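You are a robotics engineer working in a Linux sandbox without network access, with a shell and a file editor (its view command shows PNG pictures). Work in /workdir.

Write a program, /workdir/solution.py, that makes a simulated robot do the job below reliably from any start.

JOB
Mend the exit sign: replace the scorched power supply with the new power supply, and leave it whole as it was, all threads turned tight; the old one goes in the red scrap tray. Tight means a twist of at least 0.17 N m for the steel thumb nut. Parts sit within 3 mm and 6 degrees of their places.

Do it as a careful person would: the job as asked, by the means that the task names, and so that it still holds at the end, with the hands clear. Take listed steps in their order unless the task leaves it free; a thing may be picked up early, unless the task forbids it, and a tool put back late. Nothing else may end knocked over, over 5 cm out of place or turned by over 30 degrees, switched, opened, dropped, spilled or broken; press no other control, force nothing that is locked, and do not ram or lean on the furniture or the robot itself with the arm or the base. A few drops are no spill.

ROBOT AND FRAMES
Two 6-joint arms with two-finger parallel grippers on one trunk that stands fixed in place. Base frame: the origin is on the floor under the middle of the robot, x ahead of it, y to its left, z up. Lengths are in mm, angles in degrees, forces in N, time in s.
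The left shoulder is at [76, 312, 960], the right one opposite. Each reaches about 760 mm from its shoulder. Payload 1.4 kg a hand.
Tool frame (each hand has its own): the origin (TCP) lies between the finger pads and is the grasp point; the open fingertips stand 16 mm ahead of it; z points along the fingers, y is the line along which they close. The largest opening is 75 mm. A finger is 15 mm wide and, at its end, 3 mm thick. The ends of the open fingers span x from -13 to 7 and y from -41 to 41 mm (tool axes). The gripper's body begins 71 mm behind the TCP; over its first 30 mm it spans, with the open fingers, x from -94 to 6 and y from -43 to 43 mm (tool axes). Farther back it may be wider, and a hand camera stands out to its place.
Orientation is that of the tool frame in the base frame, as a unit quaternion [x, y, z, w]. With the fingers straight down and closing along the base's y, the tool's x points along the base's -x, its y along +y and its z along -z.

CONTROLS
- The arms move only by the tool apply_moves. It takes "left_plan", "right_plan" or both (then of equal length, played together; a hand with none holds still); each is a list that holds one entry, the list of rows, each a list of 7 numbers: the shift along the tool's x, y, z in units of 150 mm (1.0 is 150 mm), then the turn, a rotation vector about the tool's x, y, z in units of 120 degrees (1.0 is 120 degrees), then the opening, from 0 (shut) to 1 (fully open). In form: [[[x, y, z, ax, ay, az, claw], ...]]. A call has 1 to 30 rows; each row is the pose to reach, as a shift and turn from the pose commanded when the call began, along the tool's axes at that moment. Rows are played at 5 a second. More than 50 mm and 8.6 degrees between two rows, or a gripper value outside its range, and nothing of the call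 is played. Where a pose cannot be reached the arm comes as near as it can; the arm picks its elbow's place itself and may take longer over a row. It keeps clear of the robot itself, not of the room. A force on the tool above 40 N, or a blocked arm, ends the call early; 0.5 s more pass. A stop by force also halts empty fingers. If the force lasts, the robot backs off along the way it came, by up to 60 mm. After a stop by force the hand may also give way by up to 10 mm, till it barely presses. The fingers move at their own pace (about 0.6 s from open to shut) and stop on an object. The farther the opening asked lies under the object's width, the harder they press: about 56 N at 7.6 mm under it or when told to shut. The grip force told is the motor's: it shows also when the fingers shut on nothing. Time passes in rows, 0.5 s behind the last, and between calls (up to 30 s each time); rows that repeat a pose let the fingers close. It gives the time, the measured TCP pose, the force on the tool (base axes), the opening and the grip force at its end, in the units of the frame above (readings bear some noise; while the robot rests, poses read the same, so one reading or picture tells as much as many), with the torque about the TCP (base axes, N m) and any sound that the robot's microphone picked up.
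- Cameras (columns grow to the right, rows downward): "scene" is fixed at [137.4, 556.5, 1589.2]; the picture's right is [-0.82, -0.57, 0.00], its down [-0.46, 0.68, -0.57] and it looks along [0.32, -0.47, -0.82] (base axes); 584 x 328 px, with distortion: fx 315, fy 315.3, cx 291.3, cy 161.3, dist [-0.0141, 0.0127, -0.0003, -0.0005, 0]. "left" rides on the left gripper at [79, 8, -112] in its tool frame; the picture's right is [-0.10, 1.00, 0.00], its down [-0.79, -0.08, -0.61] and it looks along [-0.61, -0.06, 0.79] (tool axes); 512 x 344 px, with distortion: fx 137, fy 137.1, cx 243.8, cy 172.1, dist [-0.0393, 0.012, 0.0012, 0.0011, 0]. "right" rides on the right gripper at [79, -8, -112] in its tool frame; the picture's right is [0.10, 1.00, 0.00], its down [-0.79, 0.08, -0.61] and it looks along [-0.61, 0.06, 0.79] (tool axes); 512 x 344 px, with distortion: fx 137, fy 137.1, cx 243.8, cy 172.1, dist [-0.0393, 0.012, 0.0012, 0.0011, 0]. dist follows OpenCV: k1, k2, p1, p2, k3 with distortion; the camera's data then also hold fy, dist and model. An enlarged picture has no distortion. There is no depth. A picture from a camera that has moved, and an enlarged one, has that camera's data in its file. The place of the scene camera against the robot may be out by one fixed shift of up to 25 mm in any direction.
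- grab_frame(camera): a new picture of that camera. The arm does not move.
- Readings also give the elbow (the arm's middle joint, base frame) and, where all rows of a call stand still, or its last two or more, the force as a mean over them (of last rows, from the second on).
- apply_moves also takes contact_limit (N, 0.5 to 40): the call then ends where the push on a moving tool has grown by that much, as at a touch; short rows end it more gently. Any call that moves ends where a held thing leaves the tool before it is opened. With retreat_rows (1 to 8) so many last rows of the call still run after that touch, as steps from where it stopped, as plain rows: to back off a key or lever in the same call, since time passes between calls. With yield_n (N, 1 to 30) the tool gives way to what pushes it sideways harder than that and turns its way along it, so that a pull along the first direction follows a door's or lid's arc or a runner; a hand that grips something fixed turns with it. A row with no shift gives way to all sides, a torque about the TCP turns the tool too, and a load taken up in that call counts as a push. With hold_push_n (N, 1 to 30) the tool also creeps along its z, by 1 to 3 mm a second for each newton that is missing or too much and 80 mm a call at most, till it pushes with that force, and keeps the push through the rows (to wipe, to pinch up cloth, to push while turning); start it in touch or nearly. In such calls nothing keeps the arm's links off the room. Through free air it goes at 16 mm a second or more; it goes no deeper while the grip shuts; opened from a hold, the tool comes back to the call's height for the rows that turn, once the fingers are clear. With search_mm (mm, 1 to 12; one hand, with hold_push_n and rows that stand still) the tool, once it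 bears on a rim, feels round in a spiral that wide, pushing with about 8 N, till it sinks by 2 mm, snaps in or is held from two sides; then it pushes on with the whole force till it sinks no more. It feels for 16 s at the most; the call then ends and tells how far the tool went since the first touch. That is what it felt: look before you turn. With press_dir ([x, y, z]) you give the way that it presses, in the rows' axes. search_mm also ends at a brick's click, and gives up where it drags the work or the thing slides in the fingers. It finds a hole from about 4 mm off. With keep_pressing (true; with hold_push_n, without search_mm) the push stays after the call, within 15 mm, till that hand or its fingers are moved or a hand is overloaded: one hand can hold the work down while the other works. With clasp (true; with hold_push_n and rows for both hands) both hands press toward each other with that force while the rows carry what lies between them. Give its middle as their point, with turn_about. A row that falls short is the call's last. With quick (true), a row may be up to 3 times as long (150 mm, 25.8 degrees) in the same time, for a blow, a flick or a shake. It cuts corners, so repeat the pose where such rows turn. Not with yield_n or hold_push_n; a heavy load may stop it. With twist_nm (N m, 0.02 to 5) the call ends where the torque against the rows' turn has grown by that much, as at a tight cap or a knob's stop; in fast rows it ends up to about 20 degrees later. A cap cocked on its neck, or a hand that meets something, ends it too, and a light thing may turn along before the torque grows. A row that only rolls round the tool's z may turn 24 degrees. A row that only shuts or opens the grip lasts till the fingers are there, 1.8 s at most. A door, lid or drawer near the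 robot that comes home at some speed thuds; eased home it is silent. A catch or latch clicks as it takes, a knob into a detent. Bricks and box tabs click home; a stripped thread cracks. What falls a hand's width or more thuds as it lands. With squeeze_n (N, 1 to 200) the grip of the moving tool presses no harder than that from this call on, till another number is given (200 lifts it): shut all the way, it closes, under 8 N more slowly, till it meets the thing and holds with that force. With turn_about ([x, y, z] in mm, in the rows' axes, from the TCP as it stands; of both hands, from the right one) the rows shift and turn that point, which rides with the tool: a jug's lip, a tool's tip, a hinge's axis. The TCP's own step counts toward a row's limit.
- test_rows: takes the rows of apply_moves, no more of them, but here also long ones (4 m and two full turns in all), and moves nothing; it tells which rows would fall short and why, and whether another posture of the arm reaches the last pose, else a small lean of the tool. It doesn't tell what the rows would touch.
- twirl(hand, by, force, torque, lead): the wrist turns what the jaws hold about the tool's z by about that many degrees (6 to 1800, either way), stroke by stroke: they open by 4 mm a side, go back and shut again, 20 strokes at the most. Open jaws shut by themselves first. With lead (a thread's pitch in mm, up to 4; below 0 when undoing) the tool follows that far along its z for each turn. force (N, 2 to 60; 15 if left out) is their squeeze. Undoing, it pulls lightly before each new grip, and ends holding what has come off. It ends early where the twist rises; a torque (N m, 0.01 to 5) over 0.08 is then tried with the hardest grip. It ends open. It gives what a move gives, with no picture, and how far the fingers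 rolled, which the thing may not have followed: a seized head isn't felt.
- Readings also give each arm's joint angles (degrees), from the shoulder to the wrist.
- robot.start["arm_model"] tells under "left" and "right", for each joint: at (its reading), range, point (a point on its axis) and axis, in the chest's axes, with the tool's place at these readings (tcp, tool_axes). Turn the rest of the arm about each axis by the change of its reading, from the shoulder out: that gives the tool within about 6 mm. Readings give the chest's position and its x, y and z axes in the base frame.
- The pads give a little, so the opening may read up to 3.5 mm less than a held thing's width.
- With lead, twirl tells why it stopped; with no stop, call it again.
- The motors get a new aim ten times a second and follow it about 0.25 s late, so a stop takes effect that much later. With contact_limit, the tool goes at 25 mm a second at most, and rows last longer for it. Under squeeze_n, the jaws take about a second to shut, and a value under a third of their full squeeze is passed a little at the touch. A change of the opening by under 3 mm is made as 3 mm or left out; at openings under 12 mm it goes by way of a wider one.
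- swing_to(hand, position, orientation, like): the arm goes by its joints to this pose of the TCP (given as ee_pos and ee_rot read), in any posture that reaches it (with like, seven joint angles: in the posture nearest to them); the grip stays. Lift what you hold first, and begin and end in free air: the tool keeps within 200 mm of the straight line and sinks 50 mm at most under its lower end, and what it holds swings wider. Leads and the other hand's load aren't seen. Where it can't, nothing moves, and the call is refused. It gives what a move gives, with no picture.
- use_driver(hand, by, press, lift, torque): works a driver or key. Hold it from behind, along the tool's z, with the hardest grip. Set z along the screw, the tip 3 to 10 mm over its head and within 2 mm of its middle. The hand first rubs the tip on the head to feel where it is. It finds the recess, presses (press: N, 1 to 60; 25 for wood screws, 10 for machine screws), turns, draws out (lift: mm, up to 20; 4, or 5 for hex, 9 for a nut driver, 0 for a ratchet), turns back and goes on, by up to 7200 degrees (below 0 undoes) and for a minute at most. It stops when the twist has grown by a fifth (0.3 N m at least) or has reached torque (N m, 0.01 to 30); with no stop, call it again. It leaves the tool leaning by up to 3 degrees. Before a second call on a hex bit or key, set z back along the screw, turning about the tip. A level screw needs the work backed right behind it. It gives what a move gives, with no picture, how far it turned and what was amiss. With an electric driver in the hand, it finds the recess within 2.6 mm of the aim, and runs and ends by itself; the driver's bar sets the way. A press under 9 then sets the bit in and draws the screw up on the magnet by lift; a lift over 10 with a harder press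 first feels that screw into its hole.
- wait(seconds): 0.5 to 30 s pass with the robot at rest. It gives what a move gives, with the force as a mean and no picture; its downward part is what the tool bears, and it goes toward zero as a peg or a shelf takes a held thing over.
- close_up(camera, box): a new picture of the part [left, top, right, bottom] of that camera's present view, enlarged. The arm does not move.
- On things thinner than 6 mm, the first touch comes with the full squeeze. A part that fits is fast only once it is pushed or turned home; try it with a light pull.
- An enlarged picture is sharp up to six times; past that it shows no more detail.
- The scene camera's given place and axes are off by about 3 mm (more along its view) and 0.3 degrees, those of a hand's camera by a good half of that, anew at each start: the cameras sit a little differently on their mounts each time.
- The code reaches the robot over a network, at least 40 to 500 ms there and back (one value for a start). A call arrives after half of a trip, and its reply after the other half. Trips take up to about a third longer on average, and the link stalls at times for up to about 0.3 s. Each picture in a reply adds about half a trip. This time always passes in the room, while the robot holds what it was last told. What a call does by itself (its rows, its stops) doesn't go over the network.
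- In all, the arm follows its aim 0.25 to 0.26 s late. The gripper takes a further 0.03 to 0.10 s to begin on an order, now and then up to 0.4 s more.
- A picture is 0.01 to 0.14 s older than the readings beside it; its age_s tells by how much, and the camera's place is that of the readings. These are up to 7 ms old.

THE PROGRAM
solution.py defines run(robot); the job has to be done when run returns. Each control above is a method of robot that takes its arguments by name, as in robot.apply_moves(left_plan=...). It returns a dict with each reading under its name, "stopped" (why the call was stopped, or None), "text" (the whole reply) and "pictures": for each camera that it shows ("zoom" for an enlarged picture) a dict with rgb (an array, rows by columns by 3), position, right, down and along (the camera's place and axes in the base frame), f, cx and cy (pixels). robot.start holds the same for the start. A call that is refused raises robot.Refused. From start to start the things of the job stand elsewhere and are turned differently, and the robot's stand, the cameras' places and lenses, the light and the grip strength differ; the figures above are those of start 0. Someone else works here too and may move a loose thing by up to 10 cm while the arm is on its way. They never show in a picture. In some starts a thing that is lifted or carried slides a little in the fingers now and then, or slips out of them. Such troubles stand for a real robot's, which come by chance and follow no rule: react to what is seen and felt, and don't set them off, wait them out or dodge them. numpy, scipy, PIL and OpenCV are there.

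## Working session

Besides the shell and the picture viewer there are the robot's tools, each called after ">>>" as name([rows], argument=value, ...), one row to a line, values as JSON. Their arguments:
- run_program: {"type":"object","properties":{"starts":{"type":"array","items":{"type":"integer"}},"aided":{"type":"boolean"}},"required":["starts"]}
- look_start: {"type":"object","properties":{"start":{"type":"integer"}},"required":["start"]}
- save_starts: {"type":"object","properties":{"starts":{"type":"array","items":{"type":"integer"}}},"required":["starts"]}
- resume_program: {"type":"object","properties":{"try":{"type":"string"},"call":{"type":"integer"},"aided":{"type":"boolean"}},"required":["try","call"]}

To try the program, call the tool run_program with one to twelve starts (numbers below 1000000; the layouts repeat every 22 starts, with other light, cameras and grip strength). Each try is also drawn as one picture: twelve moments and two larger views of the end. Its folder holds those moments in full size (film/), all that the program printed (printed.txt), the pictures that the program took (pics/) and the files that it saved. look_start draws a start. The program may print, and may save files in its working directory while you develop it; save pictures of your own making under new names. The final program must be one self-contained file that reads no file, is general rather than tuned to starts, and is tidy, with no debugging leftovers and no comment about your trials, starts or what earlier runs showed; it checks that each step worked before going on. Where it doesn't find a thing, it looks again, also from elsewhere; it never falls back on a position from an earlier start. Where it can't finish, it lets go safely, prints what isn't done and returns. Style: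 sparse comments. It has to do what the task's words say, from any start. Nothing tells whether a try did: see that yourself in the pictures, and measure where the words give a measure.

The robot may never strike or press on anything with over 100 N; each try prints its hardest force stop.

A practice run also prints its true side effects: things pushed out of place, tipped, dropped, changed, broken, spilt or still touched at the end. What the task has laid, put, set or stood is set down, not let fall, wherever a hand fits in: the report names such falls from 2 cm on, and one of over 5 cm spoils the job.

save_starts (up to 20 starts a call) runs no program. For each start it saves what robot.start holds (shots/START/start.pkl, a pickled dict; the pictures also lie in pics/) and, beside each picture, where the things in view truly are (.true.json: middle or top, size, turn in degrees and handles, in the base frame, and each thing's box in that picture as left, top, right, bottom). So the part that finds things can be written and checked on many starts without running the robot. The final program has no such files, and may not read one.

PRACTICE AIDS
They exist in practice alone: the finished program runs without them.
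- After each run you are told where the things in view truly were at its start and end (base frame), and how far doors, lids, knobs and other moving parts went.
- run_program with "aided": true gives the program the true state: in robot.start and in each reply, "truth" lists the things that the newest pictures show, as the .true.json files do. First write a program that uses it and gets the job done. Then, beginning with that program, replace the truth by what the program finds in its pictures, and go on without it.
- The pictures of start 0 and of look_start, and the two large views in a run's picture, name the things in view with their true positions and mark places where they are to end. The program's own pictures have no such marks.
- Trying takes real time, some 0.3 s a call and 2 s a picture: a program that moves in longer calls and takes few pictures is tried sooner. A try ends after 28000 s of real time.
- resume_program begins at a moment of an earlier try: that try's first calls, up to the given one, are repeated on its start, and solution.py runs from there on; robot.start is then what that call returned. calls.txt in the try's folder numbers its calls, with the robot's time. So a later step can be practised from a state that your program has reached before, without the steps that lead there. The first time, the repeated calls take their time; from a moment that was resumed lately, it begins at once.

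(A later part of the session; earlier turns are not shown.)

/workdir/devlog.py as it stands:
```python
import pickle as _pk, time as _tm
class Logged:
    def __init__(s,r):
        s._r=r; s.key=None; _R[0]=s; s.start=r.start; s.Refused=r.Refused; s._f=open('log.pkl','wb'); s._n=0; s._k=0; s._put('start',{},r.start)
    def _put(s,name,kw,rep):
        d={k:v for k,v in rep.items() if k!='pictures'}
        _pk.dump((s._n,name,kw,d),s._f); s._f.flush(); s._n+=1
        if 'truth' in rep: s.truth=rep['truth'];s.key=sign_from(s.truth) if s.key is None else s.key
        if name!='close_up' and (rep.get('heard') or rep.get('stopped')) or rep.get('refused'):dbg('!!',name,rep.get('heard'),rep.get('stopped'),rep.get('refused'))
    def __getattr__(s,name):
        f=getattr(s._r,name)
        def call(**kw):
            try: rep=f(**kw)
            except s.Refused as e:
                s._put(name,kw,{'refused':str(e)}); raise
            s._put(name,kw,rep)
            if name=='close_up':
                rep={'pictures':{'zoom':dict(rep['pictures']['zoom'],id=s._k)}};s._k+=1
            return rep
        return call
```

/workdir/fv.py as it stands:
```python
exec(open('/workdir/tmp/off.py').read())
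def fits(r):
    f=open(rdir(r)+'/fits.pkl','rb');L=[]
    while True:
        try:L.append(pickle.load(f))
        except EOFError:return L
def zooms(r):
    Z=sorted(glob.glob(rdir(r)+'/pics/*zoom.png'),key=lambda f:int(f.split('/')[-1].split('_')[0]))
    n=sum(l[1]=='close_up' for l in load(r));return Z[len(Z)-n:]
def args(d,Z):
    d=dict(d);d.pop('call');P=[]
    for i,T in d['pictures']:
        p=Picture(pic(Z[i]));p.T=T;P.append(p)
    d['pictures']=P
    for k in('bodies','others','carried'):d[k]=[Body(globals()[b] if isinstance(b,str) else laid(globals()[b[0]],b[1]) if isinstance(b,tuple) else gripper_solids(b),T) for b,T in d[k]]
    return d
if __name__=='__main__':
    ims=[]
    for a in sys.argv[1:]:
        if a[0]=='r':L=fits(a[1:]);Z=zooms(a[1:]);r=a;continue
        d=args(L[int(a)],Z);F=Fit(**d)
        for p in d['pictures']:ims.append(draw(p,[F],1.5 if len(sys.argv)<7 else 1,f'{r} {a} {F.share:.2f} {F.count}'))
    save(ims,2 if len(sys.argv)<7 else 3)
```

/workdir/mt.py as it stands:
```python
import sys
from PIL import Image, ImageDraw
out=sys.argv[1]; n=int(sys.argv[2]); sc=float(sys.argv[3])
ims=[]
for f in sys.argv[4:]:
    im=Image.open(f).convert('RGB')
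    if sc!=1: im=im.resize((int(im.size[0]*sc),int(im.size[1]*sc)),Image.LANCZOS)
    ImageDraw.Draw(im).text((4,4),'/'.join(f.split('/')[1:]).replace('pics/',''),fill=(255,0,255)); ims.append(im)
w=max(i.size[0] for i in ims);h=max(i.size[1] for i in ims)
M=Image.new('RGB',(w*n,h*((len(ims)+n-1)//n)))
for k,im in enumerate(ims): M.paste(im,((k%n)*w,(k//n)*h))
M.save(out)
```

>>> run_program(starts=[4021,17358,52904,90417,123459,250013,388871,512346,707072,934568])

```text
start 4021: the program ran to its end; ended at 1275 s after 453 calls; force stops 0; side effects: none; picture: runs/059_start4021/film.png
truly, at the start (base frame, mm): green sign hood middle [474.0, -270.0, 780.0], turned -133.0 degrees; black end clamp middle [562.0, -177.0, 782.0], turned -133.0 degrees; black end clamp middle [386.0, -363.0, 782.0], turned 47.0 degrees; new power supply middle [495.0, -63.0, 748.0], turned -11.0 degrees; steel thumb nut middle [566.0, -172.0, 810.0], turned -133.0 degrees; steel thumb nut middle [382.0, -367.0, 810.0], turned -133.0 degrees; scrap tray top [234.0, -449.0, 740.0], turned -159.0 degrees; red scrap tray middle [234.0, -449.0, 751.0], turned -159.0 degrees; exit sign leaflet middle [606.0, -336.0, 885.0], turned -131.0 degrees
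truly, at the end (base frame, mm): green sign hood middle [474.0, -270.0, 780.0], turned -133.0 degrees; black end clamp middle [562.0, -177.0, 782.0], turned -133.0 degrees; black end clamp middle [385.0, -363.0, 782.0], turned 47.0 degrees; new power supply middle [474.0, -270.0, 769.0], turned -133.0 degrees; steel thumb nut middle [566.0, -172.0, 810.0], turned 106.0 degrees; steel thumb nut middle [382.0, -367.0, 810.0], turned -157.0 degrees; scorched power supply middle [231.0, -448.0, 752.0], turned -129.0 degrees; scrap tray top [234.0, -449.0, 740.0], turned -159.0 degrees; exit sign leaflet middle [606.0, -336.0, 885.0], turned -131.0 degrees; red scrap tray middle [234.0, -449.0, 751.0], turned -159.0 degrees
The exit sign is mended.

start 17358: the program ran to its end; ended at 2250 s after 733 calls; force stops 0; side effects: none; picture: runs/059_start17358/film.png
truly, at the start (base frame, mm): green sign hood middle [508.0, 101.0, 779.0], turned -87.0 degrees; black end clamp middle [502.0, 228.0, 782.0], turned -87.0 degrees; black end clamp middle [513.0, -27.0, 782.0], turned 93.0 degrees; new power supply middle [473.0, 403.0, 747.0], turned -125.0 degrees; steel thumb nut middle [502.0, 234.0, 810.0], turned -87.0 degrees; steel thumb nut middle [514.0, -33.0, 810.0], turned -87.0 degrees; scrap tray top [523.0, -178.0, 739.0], turned -96.0 degrees; blue plug lead middle [368.0, 527.0, 738.0]; red plug lead middle [363.0, 643.0, 738.0]; blue barrel plug middle [456.0, 498.0, 742.0], turned -87.0 degrees; blue barrel plug middle [453.0, 564.0, 742.0], turned -87.0 degrees; red barrel plug middle [451.0, 613.0, 742.0], turned -87.0 degrees; red barrel plug middle [448.0, 679.0, 742.0], turned -87.0 degrees; red scrap tray middle [523.0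, -178.0, 750.0], turned -96.0 degrees
truly, at the end (base frame, mm): green sign hood middle [508.0, 101.0, 779.0], turned -87.0 degrees; black end clamp middle [501.0, 229.0, 782.0], turned -87.0 degrees; black end clamp middle [513.0, -27.0, 782.0], turned 92.0 degrees; new power supply middle [508.0, 101.0, 768.0], turned -88.0 degrees; steel thumb nut middle [460.0, 309.0, 747.0], turned 81.0 degrees; steel thumb nut middle [514.0, -33.0, 810.0], turned -82.0 degrees; scorched power supply middle [522.0, -180.0, 751.0], turned 99.0 degrees; scrap tray top [523.0, -178.0, 739.0], turned -96.0 degrees; red scrap tray middle [523.0, -178.0, 750.0], turned -96.0 degrees; exit sign leaflet middle [658.0, 167.0, 884.0], turned -87.0 degrees; blue barrel plug middle [456.0, 498.0, 742.0], turned -87.0 degrees; blue plug lead middle [368.0, 527.0, 738.0]; blue barrel plug middle [453.0, 564.0, 742.0], turned -87.0 degrees
Stopped: the left thumb nut is not between the fingers. Not done: put on the left thumb nut; tighten the left thumb nut; clear the hands and check the sign.

start 52904: the program ran to its end; ended at 1166 s after 408 calls; force stops 0; side effects: none; picture: runs/059_start52904/film.png
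truly, at the start (base frame, mm): green sign hood middle [499.0, 68.0, 775.0], turned -84.0 degrees; black end clamp middle [486.0, 195.0, 778.0], turned -84.0 degrees; black end clamp middle [513.0, -60.0, 778.0], turned 96.0 degrees; new power supply middle [501.0, 391.0, 743.0], turned 6.0 degrees; steel thumb nut middle [486.0, 201.0, 806.0], turned -84.0 degrees; steel thumb nut middle [513.0, -66.0, 806.0], turned -84.0 degrees; scrap tray top [469.0, -255.0, 735.0], turned -105.0 degrees; blue plug lead middle [335.0, 485.0, 734.0]; red plug lead middle [324.0, 600.0, 734.0]; blue barrel plug middle [425.0, 461.0, 738.0], turned -84.0 degrees; blue barrel plug middle [419.0, 527.0, 738.0], turned -84.0 degrees; red barrel plug middle [413.0, 576.0, 738.0], turned -84.0 degrees; red scrap tray middle [469.0, -255.0, 746.0], turned -105.0 degrees; red barrel plug middle [407.0, 642.0, 738.0], turned -84.0 degrees; exit sign leaflet middle [636.0, 20.0, 880.0], turned -87.0 degrees
truly, at the end (base frame, mm): green sign hood middle [500.0, 68.0, 775.0], turned -84.0 degrees; black end clamp middle [485.0, 195.0, 778.0], turned -84.0 degrees; black end clamp middle [512.0, -61.0, 778.0], turned 96.0 degrees; new power supply middle [499.0, 68.0, 764.0], turned -84.0 degrees; steel thumb nut middle [486.0, 201.0, 806.0], turned 175.0 degrees; steel thumb nut middle [513.0, -66.0, 806.0], turned -66.0 degrees; scorched power supply middle [466.0, -257.0, 747.0], turned -120.0 degrees; scrap tray top [469.0, -255.0, 735.0], turned -105.0 degrees; red scrap tray middle [469.0, -255.0, 746.0], turned -105.0 degrees; blue barrel plug middle [425.0, 461.0, 738.0], turned -84.0 degrees; blue plug lead middle [335.0, 485.0, 734.0]; blue barrel plug middle [419.0, 527.0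, 738.0], turned -84.0 degrees; exit sign leaflet middle [636.0, 20.0, 880.0], turned -87.0 degrees; red barrel plug middle [413.0, 576.0, 738.0], turned -84.0 degrees
The exit sign is mended.

start 90417: the program ran to its end; ended at 1141 s after 390 calls; force stops 0; side effects: none; picture: runs/059_start90417/film.png
truly, at the start (base frame, mm): green sign hood middle [456.0, -200.0, 789.0], turned -129.0 degrees; black end clamp middle [536.0, -100.0, 791.0], turned -129.0 degrees; black end clamp middle [377.0, -300.0, 791.0], turned 51.0 degrees; new power supply middle [394.0, -146.0, 757.0], turned -121.0 degrees; steel thumb nut middle [540.0, -95.0, 819.0], turned -129.0 degrees; steel thumb nut middle [373.0, -304.0, 819.0], turned -129.0 degrees; scrap tray top [211.0, -407.0, 749.0], turned -153.0 degrees; red scrap tray middle [211.0, -407.0, 760.0], turned -153.0 degrees; exit sign leaflet middle [546.0, -321.0, 894.0], turned -127.0 degrees; blue plug lead middle [632.0, 213.0, 748.0]
truly, at the end (base frame, mm): green sign hood middle [456.0, -200.0, 789.0], turned -129.0 degrees; black end clamp middle [536.0, -100.0, 791.0], turned -129.0 degrees; black end clamp middle [376.0, -299.0, 791.0], turned 51.0 degrees; new power supply middle [456.0, -200.0, 778.0], turned -129.0 degrees; steel thumb nut middle [540.0, -95.0, 819.0], turned 97.0 degrees; steel thumb nut middle [373.0, -304.0, 819.0], turned -153.0 degrees; scorched power supply middle [216.0, -416.0, 761.0], turned -123.0 degrees; scrap tray top [211.0, -407.0, 749.0], turned -153.0 degrees; exit sign leaflet middle [546.0, -321.0, 894.0], turned -127.0 degrees; red scrap tray middle [211.0, -407.0, 760.0], turned -153.0 degrees; blue plug lead middle [632.0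, 213.0, 748.0]
The exit sign is mended.

start 123459: the program ran to its end; ended at 1244 s after 442 calls; force stops 0; side effects: none; picture: runs/059_start123459/film.png
truly, at the start (base frame, mm): green sign hood middle [474.0, -270.0, 787.0], turned -133.0 degrees; black end clamp middle [562.0, -177.0, 789.0], turned -133.0 degrees; black end clamp middle [386.0, -363.0, 789.0], turned 47.0 degrees; new power supply middle [495.0, -63.0, 755.0], turned -11.0 degrees; steel thumb nut middle [566.0, -172.0, 817.0], turned -133.0 degrees; steel thumb nut middle [382.0, -367.0, 817.0], turned -133.0 degrees; scrap tray top [234.0, -449.0, 747.0], turned -159.0 degrees; red scrap tray middle [234.0, -449.0, 758.0], turned -159.0 degrees; exit sign leaflet middle [606.0, -336.0, 892.0], turned -131.0 degrees
truly, at the end (base frame, mm): green sign hood middle [474.0, -270.0, 787.0], turned -133.0 degrees; black end clamp middle [562.0, -178.0, 789.0], turned -134.0 degrees; black end clamp middle [385.0, -363.0, 789.0], turned 46.0 degrees; new power supply middle [474.0, -270.0, 776.0], turned -133.0 degrees; steel thumb nut middle [566.0, -172.0, 817.0], turned 88.0 degrees; steel thumb nut middle [382.0, -367.0, 817.0], turned -144.0 degrees; scorched power supply middle [231.0, -448.0, 759.0], turned -144.0 degrees; scrap tray top [234.0, -449.0, 747.0], turned -159.0 degrees; exit sign leaflet middle [606.0, -336.0, 892.0], turned -131.0 degrees; red scrap tray middle [234.0, -449.0, 758.0], turned -159.0 degrees
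The exit sign is mended.

start 250013: the program ran to its end; ended at 1301 s after 403 calls; force stops 0; side effects: none; picture: runs/059_start250013/film.png
truly, at the start (base frame, mm): green sign hood middle [508.0, -51.0, 783.0], turned -92.0 degrees; black end clamp middle [512.0, 77.0, 786.0], turned -92.0 degrees; black end clamp middle [504.0, -179.0, 786.0], turned 88.0 degrees; new power supply middle [570.0, 222.0, 751.0], turned 94.0 degrees; steel thumb nut middle [512.0, 83.0, 814.0], turned -92.0 degrees; steel thumb nut middle [504.0, -185.0, 814.0], turned -92.0 degrees; scrap tray top [406.0, -346.0, 743.0], turned -120.0 degrees; blue plug lead middle [401.0, 385.0, 742.0]; red plug lead middle [404.0, 500.0, 742.0]; red scrap tray middle [406.0, -346.0, 754.0], turned -120.0 degrees; blue barrel plug middle [489.0, 415.0, 746.0], turned -92.0 degrees; red barrel plug middle [490.0, 464.0, 746.0], turned -92.0 degrees; blue barrel plug middle [487.0, 349.0, 746.0], turned -92.0 degrees; red barrel plug middle [492.0, 530.0, 746.0], turned -92.0 degrees; exit sign leaflet middle [632.0, -57.0, 888.0], turned -91.0 degrees
truly, at the end (base frame, mm): green sign hood middle [508.0, -51.0, 783.0], turned -92.0 degrees; black end clamp middle [511.0, 77.0, 786.0], turned -92.0 degrees; black end clamp middle [503.0, -180.0, 786.0], turned 88.0 degrees; new power supply middle [508.0, -51.0, 772.0], turned -92.0 degrees; steel thumb nut middle [512.0, 83.0, 814.0], turned -102.0 degrees; steel thumb nut middle [504.0, -185.0, 814.0], turned -131.0 degrees; scorched power supply middle [405.0, -346.0, 755.0], turned -105.0 degrees; scrap tray top [406.0, -346.0, 743.0], turned -120.0 degrees; red scrap tray middle [406.0, -346.0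, 754.0], turned -120.0 degrees; blue plug lead middle [401.0, 385.0, 742.0]; blue barrel plug middle [487.0, 349.0, 746.0], turned -92.0 degrees; blue barrel plug middle [489.0, 415.0, 746.0], turned -92.0 degrees; red plug lead middle [404.0, 500.0, 742.0]; exit sign leaflet middle [632.0, -57.0, 888.0], turned -91.0 degrees; red barrel plug middle [490.0, 464.0, 746.0], turned -92.0 degrees; red barrel plug middle [492.0, 530.0, 746.0], turned -92.0 degrees
The exit sign is mended.

start 388871: the program ran to its end; ended at 1272 s after 396 calls; force stops 0; side effects: none; picture: runs/059_start388871/film.png
truly, at the start (base frame, mm): green sign hood middle [502.0, 23.0, 792.0], turned -96.0 degrees; black end clamp middle [515.0, 150.0, 794.0], turned -96.0 degrees; black end clamp middle [488.0, -104.0, 794.0], turned 84.0 degrees; new power supply middle [381.0, 233.0, 760.0], turned -159.0 degrees; steel thumb nut middle [516.0, 156.0, 822.0], turned -96.0 degrees; steel thumb nut middle [487.0, -110.0, 822.0], turned -96.0 degrees; scrap tray top [390.0, -270.0, 752.0], turned -73.0 degrees; red scrap tray middle [390.0, -270.0, 763.0], turned -73.0 degrees; blue plug lead middle [428.0, 466.0, 751.0]; red plug lead middle [441.0, 581.0, 751.0]; blue barrel plug middle [511.0, 424.0, 755.0], turned -96.0 degrees; blue barrel plug middle [518.0, 490.0, 755.0], turned -96.0 degrees; red barrel plug middle [524.0, 538.0, 755.0], turned -96.0 degrees; exit sign leaflet middle [639.0, 10.0, 897.0], turned -91.0 degrees; red barrel plug middle [531.0, 604.0, 755.0], turned -96.0 degrees
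truly, at the end (base frame, mm): green sign hood middle [502.0, 23.0, 792.0], turned -96.0 degrees; black end clamp middle [515.0, 151.0, 794.0], turned -96.0 degrees; black end clamp middle [487.0, -104.0, 794.0], turned 84.0 degrees; new power supply middle [502.0, 23.0, 781.0], turned -96.0 degrees; steel thumb nut middle [516.0, 156.0, 822.0], turned 169.0 degrees; steel thumb nut middle [487.0, -110.0, 822.0], turned -98.0 degrees; scorched power supply middle [387.0, -271.0, 764.0], turned -104.0 degrees; scrap tray top [390.0, -270.0, 752.0], turned -73.0 degrees; red scrap tray middle [390.0, -270.0, 763.0], turned -73.0 degrees; blue plug lead middle [428.0, 466.0, 751.0]; blue barrel plug middle [511.0, 424.0, 755.0], turned -96.0 degrees; blue barrel plug middle [518.0, 490.0, 755.0], turned -96.0 degrees; exit sign leaflet middle [639.0, 10.0, 897.0], turned -91.0 degrees
The exit sign is mended.

start 512346: the program ran to its end; ended at 1205 s after 381 calls; force stops 0; side effects: none; picture: runs/059_start512346/film.png
truly, at the start (base frame, mm): green sign hood middle [483.0, 133.0, 776.0], turned -83.0 degrees; black end clamp middle [468.0, 260.0, 779.0], turned -83.0 degrees; black end clamp middle [498.0, 6.0, 779.0], turned 97.0 degrees; new power supply middle [383.0, 400.0, 744.0], turned -77.0 degrees; steel thumb nut middle [467.0, 266.0, 807.0], turned -83.0 degrees; steel thumb nut middle [499.0, 0.0, 807.0], turned -83.0 degrees; scrap tray top [473.0, -147.0, 736.0], turned -111.0 degrees; red scrap tray middle [473.0, -147.0, 747.0], turned -111.0 degrees; exit sign leaflet middle [616.0, 147.0, 881.0], turned -81.0 degrees; blue barrel plug middle [403.0, 526.0, 739.0], turned -83.0 degrees; blue plug lead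 middle [313.0, 548.0, 735.0]
truly, at the end (base frame, mm): green sign hood middle [483.0, 133.0, 776.0], turned -83.0 degrees; black end clamp middle [467.0, 259.0, 779.0], turned -83.0 degrees; black end clamp middle [497.0, 5.0, 779.0], turned 97.0 degrees; new power supply middle [483.0, 133.0, 765.0], turned -83.0 degrees; steel thumb nut middle [467.0, 266.0, 807.0], turned 174.0 degrees; steel thumb nut middle [499.0, 0.0, 807.0], turned -69.0 degrees; scorched power supply middle [459.0, -142.0, 748.0], turned -51.0 degrees; scrap tray top [473.0, -147.0, 736.0], turned -111.0 degrees; red scrap tray middle [473.0, -147.0, 747.0], turned -111.0 degrees; exit sign leaflet middle [616.0, 147.0, 881.0], turned -81.0 degrees; blue barrel plug middle [403.0, 526.0, 739.0], turned -83.0 degrees; blue plug lead middle [313.0, 548.0, 735.0]
The exit sign is mended.

start 707072: the program ran to its end; ended at 1263 s after 406 calls; force stops 0; side effects: none; picture: runs/059_start707072/film.png
truly, at the start (base frame, mm): green sign hood middle [513.0, 90.0, 790.0], turned -86.0 degrees; black end clamp middle [505.0, 218.0, 793.0], turned -86.0 degrees; black end clamp middle [522.0, -37.0, 793.0], turned 94.0 degrees; new power supply middle [414.0, 292.0, 758.0], turned 40.0 degrees; steel thumb nut middle [504.0, 224.0, 821.0], turned -86.0 degrees; steel thumb nut middle [522.0, -43.0, 821.0], turned -86.0 degrees; scrap tray top [492.0, -197.0, 750.0], turned -107.0 degrees; blue plug lead middle [364.0, 514.0, 749.0]; red plug lead middle [356.0, 629.0, 749.0]; blue barrel plug middle [453.0, 487.0, 753.0], turned -86.0 degrees; blue barrel plug middle [448.0, 553.0, 753.0], turned -86.0 degrees; red barrel plug middle [445.0, 601.0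, 753.0], turned -86.0 degrees; red scrap tray middle [492.0, -197.0, 761.0], turned -107.0 degrees; red barrel plug middle [441.0, 667.0, 753.0], turned -86.0 degrees
truly, at the end (base frame, mm): green sign hood middle [513.0, 91.0, 790.0], turned -86.0 degrees; black end clamp middle [504.0, 219.0, 793.0], turned -86.0 degrees; black end clamp middle [523.0, -37.0, 793.0], turned 94.0 degrees; new power supply middle [513.0, 90.0, 779.0], turned -86.0 degrees; steel thumb nut middle [504.0, 224.0, 821.0], turned 164.0 degrees; steel thumb nut middle [522.0, -43.0, 821.0], turned -5.0 degrees; scorched power supply middle [491.0, -200.0, 762.0], turned 88.0 degrees; scrap tray top [492.0, -197.0, 750.0], turned -107.0 degrees; red scrap tray middle [492.0, -197.0, 761.0], turned -107.0 degrees; blue barrel plug middle [453.0, 487.0, 753.0], turned -86.0 degrees; blue plug lead middle [364.0, 514.0, 749.0]; exit sign leaflet middle [659.0, 110.0, 895.0], turned -87.0 degrees; blue barrel plug middle [448.0, 553.0, 753.0], turned -86.0 degrees
The exit sign is mended.

start 934568: the program ran to its end; ended at 1262 s after 387 calls; force stops 0; side effects: none; picture: runs/059_start934568/film.png
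truly, at the start (base frame, mm): green sign hood middle [490.0, 25.0, 791.0], turned -88.0 degrees; black end clamp middle [486.0, 152.0, 794.0], turned -88.0 degrees; black end clamp middle [495.0, -103.0, 794.0], turned 92.0 degrees; new power supply middle [473.0, 255.0, 759.0], turned 179.0 degrees; steel thumb nut middle [485.0, 158.0, 822.0], turned -88.0 degrees; steel thumb nut middle [495.0, -109.0, 822.0], turned -88.0 degrees; scrap tray top [456.0, -286.0, 751.0], turned -110.0 degrees; blue plug lead middle [354.0, 452.0, 750.0]; red plug lead middle [351.0, 568.0, 750.0]; blue barrel plug middle [442.0, 423.0, 754.0], turned -88.0 degrees; blue barrel plug middle [440.0, 489.0, 754.0], turned -88.0 degrees; red barrel plug middle [438.0, 537.0, 754.0], turned -88.0 degrees; red barrel plug middle [436.0, 603.0, 754.0], turned -88.0 degrees; red scrap tray middle [456.0, -286.0, 762.0], turned -110.0 degrees; exit sign leaflet middle [640.0, 65.0, 896.0], turned -91.0 degrees
truly, at the end (base frame, mm): green sign hood middle [490.0, 25.0, 791.0], turned -88.0 degrees; black end clamp middle [485.0, 153.0, 794.0], turned -88.0 degrees; black end clamp middle [494.0, -103.0, 794.0], turned 92.0 degrees; new power supply middle [490.0, 25.0, 780.0], turned -88.0 degrees; steel thumb nut middle [485.0, 158.0, 822.0], turned 155.0 degrees; steel thumb nut middle [495.0, -109.0, 822.0], turned -74.0 degrees; scorched power supply middle [452.0, -289.0, 763.0], turned -110.0 degrees; scrap tray top [456.0, -286.0, 751.0], turned -110.0 degrees; red scrap tray middle [456.0, -286.0, 762.0], turned -110.0 degrees; blue barrel plug middle [442.0, 423.0, 754.0], turned -88.0 degrees; blue plug lead middle [354.0, 452.0, 750.0]; blue barrel plug middle [440.0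, 489.0, 754.0], turned -88.0 degrees; exit sign leaflet middle [640.0, 65.0, 896.0], turned -91.0 degrees; red barrel plug middle [438.0, 537.0, 754.0], turned -88.0 degrees; red plug lead middle [351.0, 568.0, 750.0]
The exit sign is mended.
```

```bash
cd /workdir; cmp solution.py old/solution_059_final.py && echo same; ls runs/059_start17358; grep -n "wait" runs/059_start17358/calls.txt | awk '{print $1,$2}' | cut -d: -f2 | tr '\n' ';'; ls runs/059_start17358/pics/*.png | wc -l
```

```text
same
calls.txt
film
film.png
pics
printed.txt
solution.py
119 501.2;120 502.5;196 694.7;197 696.1;369 1166.0;371 1168.6;402 1248.5;403 1249.8;432 1336.2;433 1337.5;530 1617.3;531 1618.6;624 1898.1;625 1899.4;701 2134.5;702 2135.8;715 2187.8;716 2189.1;389
```

View /workdir/runs/059_start17358/film.png

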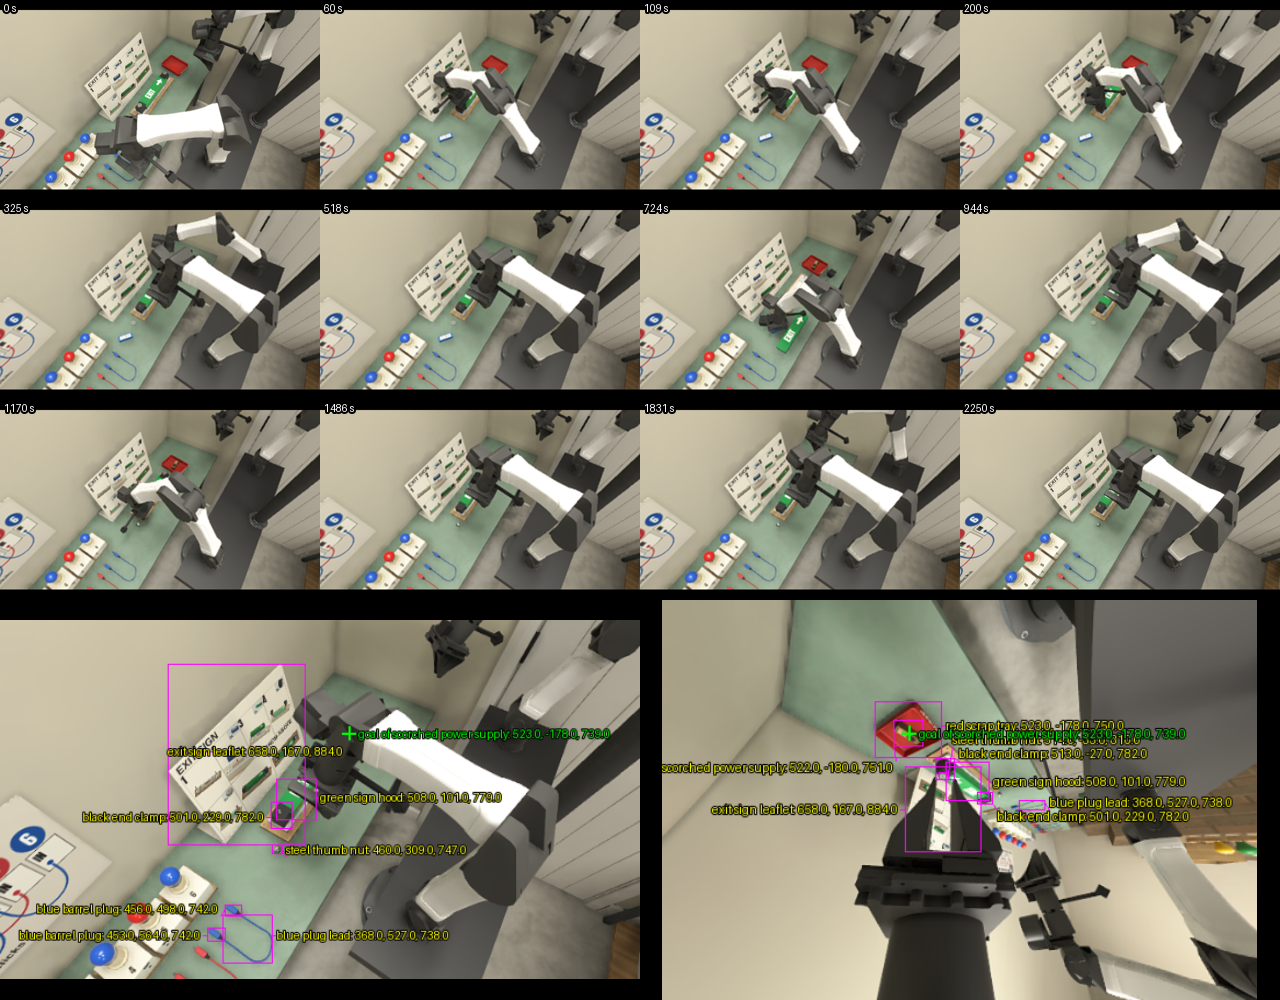

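```bash
cd /workdir && cat > tmp/cv.py <<'E'
import sys,glob,os
d=sys.argv[1]
C=[l.split() for l in open(f'runs/{d}/calls.txt') if l[0].isdigit()]
cu=[int(c[0]) for c in C if c[-1]=='close_up']
m=dict(zip(cu,sorted(glob.glob(f'runs/{d}/pics/*zoom.png'),key=lambda f:int(os.path.basename(f).split('_')[0]))))
os.system(f'python3 mt.py tmp/m1.png {sys.argv[2]} {sys.argv[3]} '+' '.join(m[int(n)] for n in sys.argv[4:]))
E
awk '$1>=355 && $1<=445 || $1>=690 {printf "%s%s ", $1, substr($4,1,1)}' runs/059_start17358/calls.txt
```

```text
355a 356a 357a 358a 359a 360a 361a 362a 363c 364a 365c 366a 367a 368a 369w 370a 371w 372s 373a 374c 375c 376c 377c 378c 379c 380c 381c 382c 383c 384c 385c 386c 387c 388c 389c 390c 391c 392c 393c 394c 395c 396c 397c 398c 399a 400c 401c 402w 403w 404s 405a 406c 407c 408c 409c 410c 411c 412c 413c 414c 415c 416c 417c 418c 419c 420c 421c 422c 423c 424c 425c 426c 427c 428c 429a 430c 431c 432w 433w 434s 435a 436c 437c 438c 439c 440c 441c 442c 443c 444c 445c 690c 691c 692c 693c 694a 695c 696a 697c 698a 699c 700a 701w 702w 703a 704s 705a 706c 707c 708c 709c 710a 711c 712a 713c 714a 715w 716w 717a 718s 719a 720c 721c 722c 723c 724a 725c 726a 727c 728a 729c 730a 731a 732a 733a 
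```

```bash
cd /workdir && python3 tmp/cv.py 059_start17358 3 0.8 365 380 381 400 430 695 699 713 729
```

```text
(no output)
```

View /workdir/tmp/m1.png

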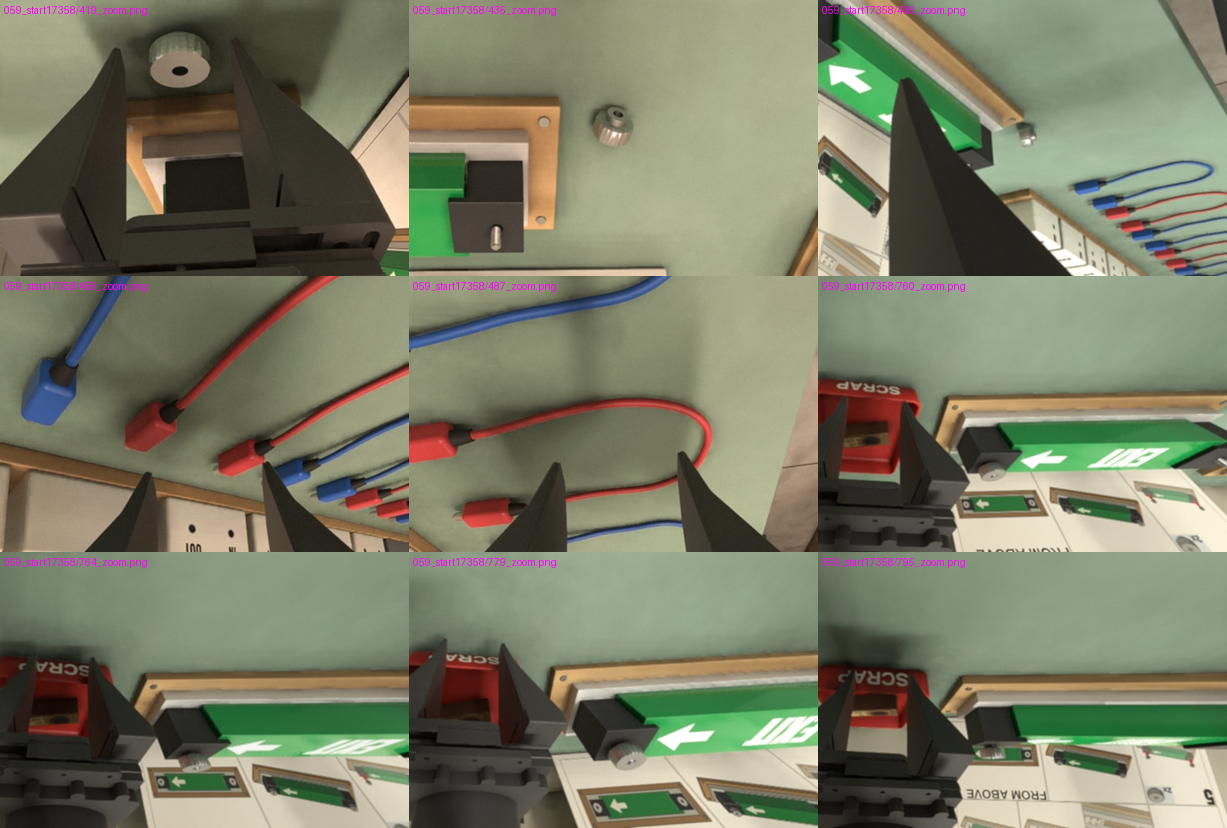

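```bash
cd /workdir; sed -n 4,16p src/b_shapes.py; sed -n 62,84p src/b_shapes.py; grep -n -A4 "^NUT\|^TRAY\|^LIES" src/b_shapes.py; sed -n 80,147p src/c_vision.py; sed -n 5,18p src/c_vision.py
```

```text
TABLE, WOOD, ALU, GREEN, WHITE, BLACK, STEEL, BLUE, YELLOW, BROWN, RED, FINGER, HOLE, MIRROR, OTHER = range(15)

# How each material looks (log brightness, log red/green, log blue/yellow) and how much that varies.
LOOK, SPREAD = np.hsplit(np.array([
    [0.0, -0.15, -0.12, 0.35, 0.04, 0.05], [0.0, 0.27, -0.55, 0.4, 0.05, 0.08], [0.25, 0.04, -0.1, 0.4, 0.05, 0.08],
    [-0.45, -0.8, -0.2, 0.5, 0.25, 0.3], [0.65, 0.02, -0.07, 0.2, 0.04, 0.05], [-0.8, 0.04, -0.05, 0.25, 0.05, 0.06],
    [-0.05, 0.04, -0.08, 0.4, 0.04, 0.06], [-0.35, -0.6, 0.75, 0.5, 0.2, 0.15], [0.1, 0.2, -1.3, 0.3, 0.08, 0.35],
    [-0.7, 0.35, -0.55, 0.35, 0.08, 0.12], [-0.7, 1.3, -0.8, 0.4, 0.25, 0.25], [-0.95, 0.05, -0.12, 0.2, 0.06, 0.08],
    [-1.6, 0.0, -0.05, 0.3, 0.2, 0.2], [-0.3, 0.0, -0.1, 2.0, 0.5, 0.5], [0.0, 0.0, -0.1, 2.0, 1.0, 1.0]]), 2)
TOP_LIKE_SIDES = (WOOD, WHITE, STEEL, YELLOW, RED, FINGER, MIRROR)



    def outline(self, eye, spacing):
        """Points on the outline and round the top, the way out at each, the surface inside and how it faces the eye."""
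        front = self.normals @ eye > self.offsets
        first, second = front[self.edges[:, 2]], front[self.edges[:, 3]]
        e = self.edges[(first != second) | (second & (self.edges[:, 3] == len(front) - 1))]
        a, b = self.corners[e[:, 0]], self.corners[e[:, 1]]
        length = norm(b - a)
        count = np.where(length > 0.5, np.ceil(length / spacing), 0).astype(int)
        k = np.repeat(np.arange(len(e)), count)
        s = (np.arange(len(k)) - np.repeat(np.cumsum(count) - count, count) + 0.5) / count[k]
        points = a[k] + s[:, None] * (b - a)[k]
        inside, beyond = np.where(front[e[k, 3]], e[k, 3:1:-1].T, e[k, 2:].T)
        corner = self.normals[inside] + self.normals[beyond]
        crease = front[beyond, None]
        out = unit(np.cross((b - a)[k], points - eye))
        out *= np.sign((out * np.where(crease, self.normals[beyond], corner)).sum(1))[:, None]
        rounding = 2 * (out * corner).sum(1) / (corner * corner).sum(1) - 1
        points = points - self.bevel * np.where(crease, 0.29 * corner, rounding[:, None] * out)
        return points, out, self.surfaces[inside], (self.normals[inside] * unit(eye - points)).sum(1)


class Body:
130:TRAY_FLOOR, THREAD = 4.0, 6.0
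131-
132-BENCH = [box(-1500, 1500, -205, 200, -20, -4, TABLE, traced=False),
133-         box(-260, 260, 66, 200, 0, 0.05, OTHER, traced=False)]
134-BOARD = ([box(-175, 175, -50, 50, -0.2, 12.2, WOOD, bevel=1.9), box(-155, 155, -34, 34, 12.2, DECK, ALU, bevel=1.0),
--
152:NUT = [disc(0, 0, 11.95, 4.5, NUT_HEIGHT, STEEL, count=32, sides=MIRROR), disc(0, 0, 11.9, 4.5, 4.45, STEEL, count=32),
153-       disc(0, 0, 6.8, 4.5, 0, STEEL, count=16, sides=MIRROR), *bore(3.3, NUT_HEIGHT)]
154-SUPPLY = [box(-36.8, 36.8, -12, 12, 0, SUPPLY_HEIGHT, BLUE, bevel=1.2),
155-          box(-28, 28, -8.5, 8.5, SUPPLY_HEIGHT, SUPPLY_HEIGHT + 0.1, WHITE)]
156-# Where a top is darker than it would be the other way round: by the label's longer line, and by the arrow.
--
161:TRAY_RIM = np.array([(75, -51.5), (75, 51.5), (69, 57.5), (-69, 57.5),
162-                     (-75, 51.5), (-75, -51.5), (-69, -57.5), (69, -57.5)])
163:TRAY_RINGS = np.array([np.c_[TRAY_RIM - inset * np.sign(TRAY_RIM), np.full(8, z)]
164-                       for inset, z in ((2.3, 2), (5.3, 2), (0, 29.5), (3, 29.5))])
165:TRAY = [slab(TRAY_RINGS[1, :, :2], 0, TRAY_FLOOR, RED, traced=False)] + [
166-    Prism(*TRAY_RINGS[[[0, 0, 1, 1], [2, 2, 3, 3]], [k, k - 1, k - 1, k]], RED, traced=k % 2 == 1) for k in range(8)]
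167-
168-# Cross-sections of a finger in the tool frame: z, front x, back x, inner y, outer y.
169-FINGER_SECTIONS = [(16, 2.5, -0.8, 0, 1.5), (14.5, 6, -5.4, 0, 3.0), (11, 6, -9.3, 0, 3.3), (-5, 6, -21.4, -0.1, 6.3),
--
202:LIES = {BLACK: [(0, 73, 0), (0, -90, 0), (0, 90, 90), (0, -90, 90), (0, 180, 0)],
203-        STEEL: [(0, 42, 0), (0, 90, 0), (0, 180, 0)], BLUE: [(90, 0, 0), (180, 0, 0)],
204-        GREEN: [(90, 0, 0), (-90, 0, 0), (180, 0, 0)]}
205-
206-

class Edges:
    """The edge points of some bodies that a picture should show, and where it does show them."""

    def __init__(self, picture, bodies, others, reach):
        self.picture, eye = picture, picture.T[:3, 3]
        pieces = []
        for body in bodies:
            for solid in body.solids:
                if solid.traced:
                    spacing = 6 * picture.pixel_size(apply(body.T, solid.middle))
                    points, outs, *faces = solid.outline(apply(inv(body.T), eye), spacing)
                    pieces.append((apply(body.T, points), outs @ body.T[:3, :3].T, *faces))
        columns = [np.concatenate(column) for column in zip(*pieces)]
        shown = picture.shows(columns[0])
        points, outs, inner, facing = (column[shown] for column in columns)
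        uv = picture.project(points)
        along = unit(picture.project(points + 0.1 * np.cross(outs, unit(points - eye))) - uv)
        normal = along[:, ::-1] * (1, -1)
        across = (normal * (picture.project(points + 0.1 * outs) - uv)).sum(1)
        normal *= np.sign(across)[:, None]
        pixel = 0.1 / np.maximum(np.abs(across), 1e-3)

        offsets = np.array([-3.5, -1.0, 1.2, 4.0])[:, None] * pixel + np.array([0, 0, 0.3, 0.3])[:, None]
        depth, surface = cast(bodies + others, eye, unit(points + offsets[..., None] * outs - eye).reshape(-1, 3))
        depth, surface = depth.reshape(4, -1) - norm(points - eye), surface.reshape(4, -1)
        inner, surface = (s - s % 2 * np.isin(s // 2, TOP_LIKE_SIDES) for s in (inner, surface))
        outer = surface[2]
        step = LOOK[outer // 2] - LOOK[inner // 2]
        weights = step / (SPREAD[outer // 2] ** 2 + SPREAD[inner // 2] ** 2)
        contrast = (weights * step).sum(1)
        sure = contrast > 2.5
        keep = ((surface[0] == inner) & (surface[1] == inner) & (outer != inner) & (surface[3] == outer)
                & (depth[1] > -6 - 8 * pixel) & ((depth[2] > -2 - 4 * pixel) | (inner // 2 == outer // 2))
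                & (sure | (reach <= 6)))
        self.points, self.normal, self.sure = points[keep], normal[keep], sure[keep]
        self.weights = weights[keep] / np.maximum(contrast[keep], 1e-6)[:, None]
        self.inner, self.outer = inner[keep], outer[keep]  #DEV
        # A face seen at a grazing angle may glare and lose its colour.
        self.glaring = (facing[keep] < 0.4) & (reach <= 6)
        self.search(uv[keep], reach)

    def profile(self, image, uv, offsets):
        line = uv[:, None] + offsets[:, None] * self.normal[:, None]
        along = self.normal[:, None, ::-1] * (1, -1)
        return sum(sample(image, line + k * along) for k in (-1.3, 0, 1.3)) / 3

    def search(self, uv, reach):
        level = self.profile(self.picture.features, uv, np.arange(-reach - 3, reach + 4))
        change = (level[:, 3:-1] + level[:, 4:] - level[:, 1:-3] - level[:, :-4]) / 2
        step = (change * self.weights[:, None]).sum(-1)
        self.sure &= ~self.glaring | (step.max(1) > 0.2)
        step = np.where(self.sure[:, None], step, norm(change / (0.9, 0.45, 0.6)))
        peak = (step[:, 1:-1] >= step[:, :-2]) & (step[:, 1:-1] >= step[:, 2:]) & (step[:, 1:-1] > 0.16)
        t = np.arange(-reach, reach + 1)
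        score = np.where(peak, np.minimum(step[:, 1:-1], 0.5) * (1 - 0.5 * np.abs(t) / reach), 0)
        uv = uv + t[score.argmax(1), None] * self.normal
        fine = np.arange(-3, 3.01, 0.5)
        for _ in range(2):
            rgb = self.profile(self.picture.rgb, uv, fine)
            # The edge lies where the inner colour fades just as the outer one comes in.
            ends = np.stack([rgb[:, :3].mean(1), rgb[:, -3:].mean(1)], 1)
            gram = ends @ ends.transpose(0, 2, 1)
            gram += 0.04 * gram.mean((1, 2), keepdims=True) + np.eye(2)
            rates = np.linalg.solve(gram, ends @ np.diff(rgb, axis=1).transpose(0, 2, 1))
            slope = np.maximum(-rates[:, 0], 0) * np.maximum(rates[:, 1], 0)
            uv = uv + ((slope @ (fine[1:] - 0.25)) / (slope.sum(1) + 1e-6))[:, None] * self.normal
        self.uv, self.found = uv, score.max(1) > 0
def colour_features(rgb):
    log = np.log(rgb + 6)
    r, g, b = log[..., 0], log[..., 1], log[..., 2]
    return np.stack([(r + g + b) / 3, r - g, b - (r + g) / 2], -1)


def sample(image, uv):
    uv = np.asarray(uv, np.float32)
    flat = uv.reshape(-1, 2)
    grid = np.zeros((-(-max(len(flat), 1) // 1024) * 1024, 2), np.float32)
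    grid[:len(flat)] = flat
    out = cv2.remap(image, grid.reshape(-1, 1024, 2), None, cv2.INTER_LINEAR, borderMode=cv2.BORDER_REPLICATE)
    return out.reshape((-1,) + image.shape[2:])[:len(flat)].reshape(uv.shape[:-1] + image.shape[2:])
```

```bash
cd /workdir && cat ck.py; grep -n -A14 "^def restore\|^def ckpt" dev.py devlog.py | cut -d- -f3- | cut -c1-200; cat tmp/idn.py; cat tmp/st.py
```

```text
import sys,glob,base64,zlib
from rl import rdir
f=glob.glob(rdir(sys.argv[1])+f'/ck_*{sys.argv[2]}*.pkl')[0]
open('/workdir/solution.py','a').write('\nCKPT=%r\n'%base64.b64encode(zlib.compress(open(f,'rb').read())).decode());print(f)
dev.py:53:def ckpt(tag,state):
    _pk.dump((_R[0]._n,_R[0].key,_plain(state,{})),open(f'ck_{_R[0]._n-1}_{tag}.pkl','wb'));dbg('CKPT',tag)
dev.py:55:def restore(robot):
    import base64,zlib
    n,robot.key,s=_pk.loads(zlib.decompress(base64.b64decode(CKPT)));robot._n=n;return _unplain(s,robot,{})
def dump_chart(B,tag):
    im=np.stack([np.clip(B.heights()*3,0,255),B.bare*160,np.clip(B.clutter*2,0,255)],-1).astype(np.uint8)
    cv2.imwrite(f'chart_{_R[0]._n-1}_{tag}.png',np.ascontiguousarray(im.transpose(1,0,2)[::-1]))
def why():
    import sys,traceback
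    e=sys.exc_info()[1]
    return str(e) if isinstance(e,Trouble) else 'VALUEERROR '+traceback.format_exc()
"""replay identify: python3 tmp/idn.py RUN ckpt part firstfit secondfit"""
exec(open('/workdir/fv.py').read().split("if __name__")[0]);ld=load
exec(open('/workdir/tmp/st.py').read().split('\n',2)[2]);lj=load;load=ld
r,ck,name,a,b=sys.argv[1:6];L=fits(r);Z=zooms(r);J=lj(rdir(r).split('/')[-1],ck);p=next(p for p in J.parts if name in p.name);p.found=False
D=[args(L[int(k)],Z) for k in(a,b)]
class A:
    def __init__(s,d):s.picture=lambda f:d['pictures'][0]
J.around=lambda p:D[0]['others'];t=time.time()
g=J.identify(p,D[0]['pivot'],[A(d) for d in D]);print(g[:3],as_vector(g.T),time.time()-t)
# load a checkpoint offline: J=load('042_start101','s3')
exec(open('/workdir/tmp/off.py').read())
import pickle as _pk
_s=open('/workdir/dev.py').read();exec(_s[_s.index('def _unplain'):_s.index('def ckpt')])
np.set_printoptions(precision=1,suppress=True,linewidth=200)
def load(run,tag):
    n,key,s=_pk.load(open(glob.glob(f'/workdir/runs/{run}/ck_*_{tag}_.pkl')[0],'rb'));return _unplain(s,None,{})
```

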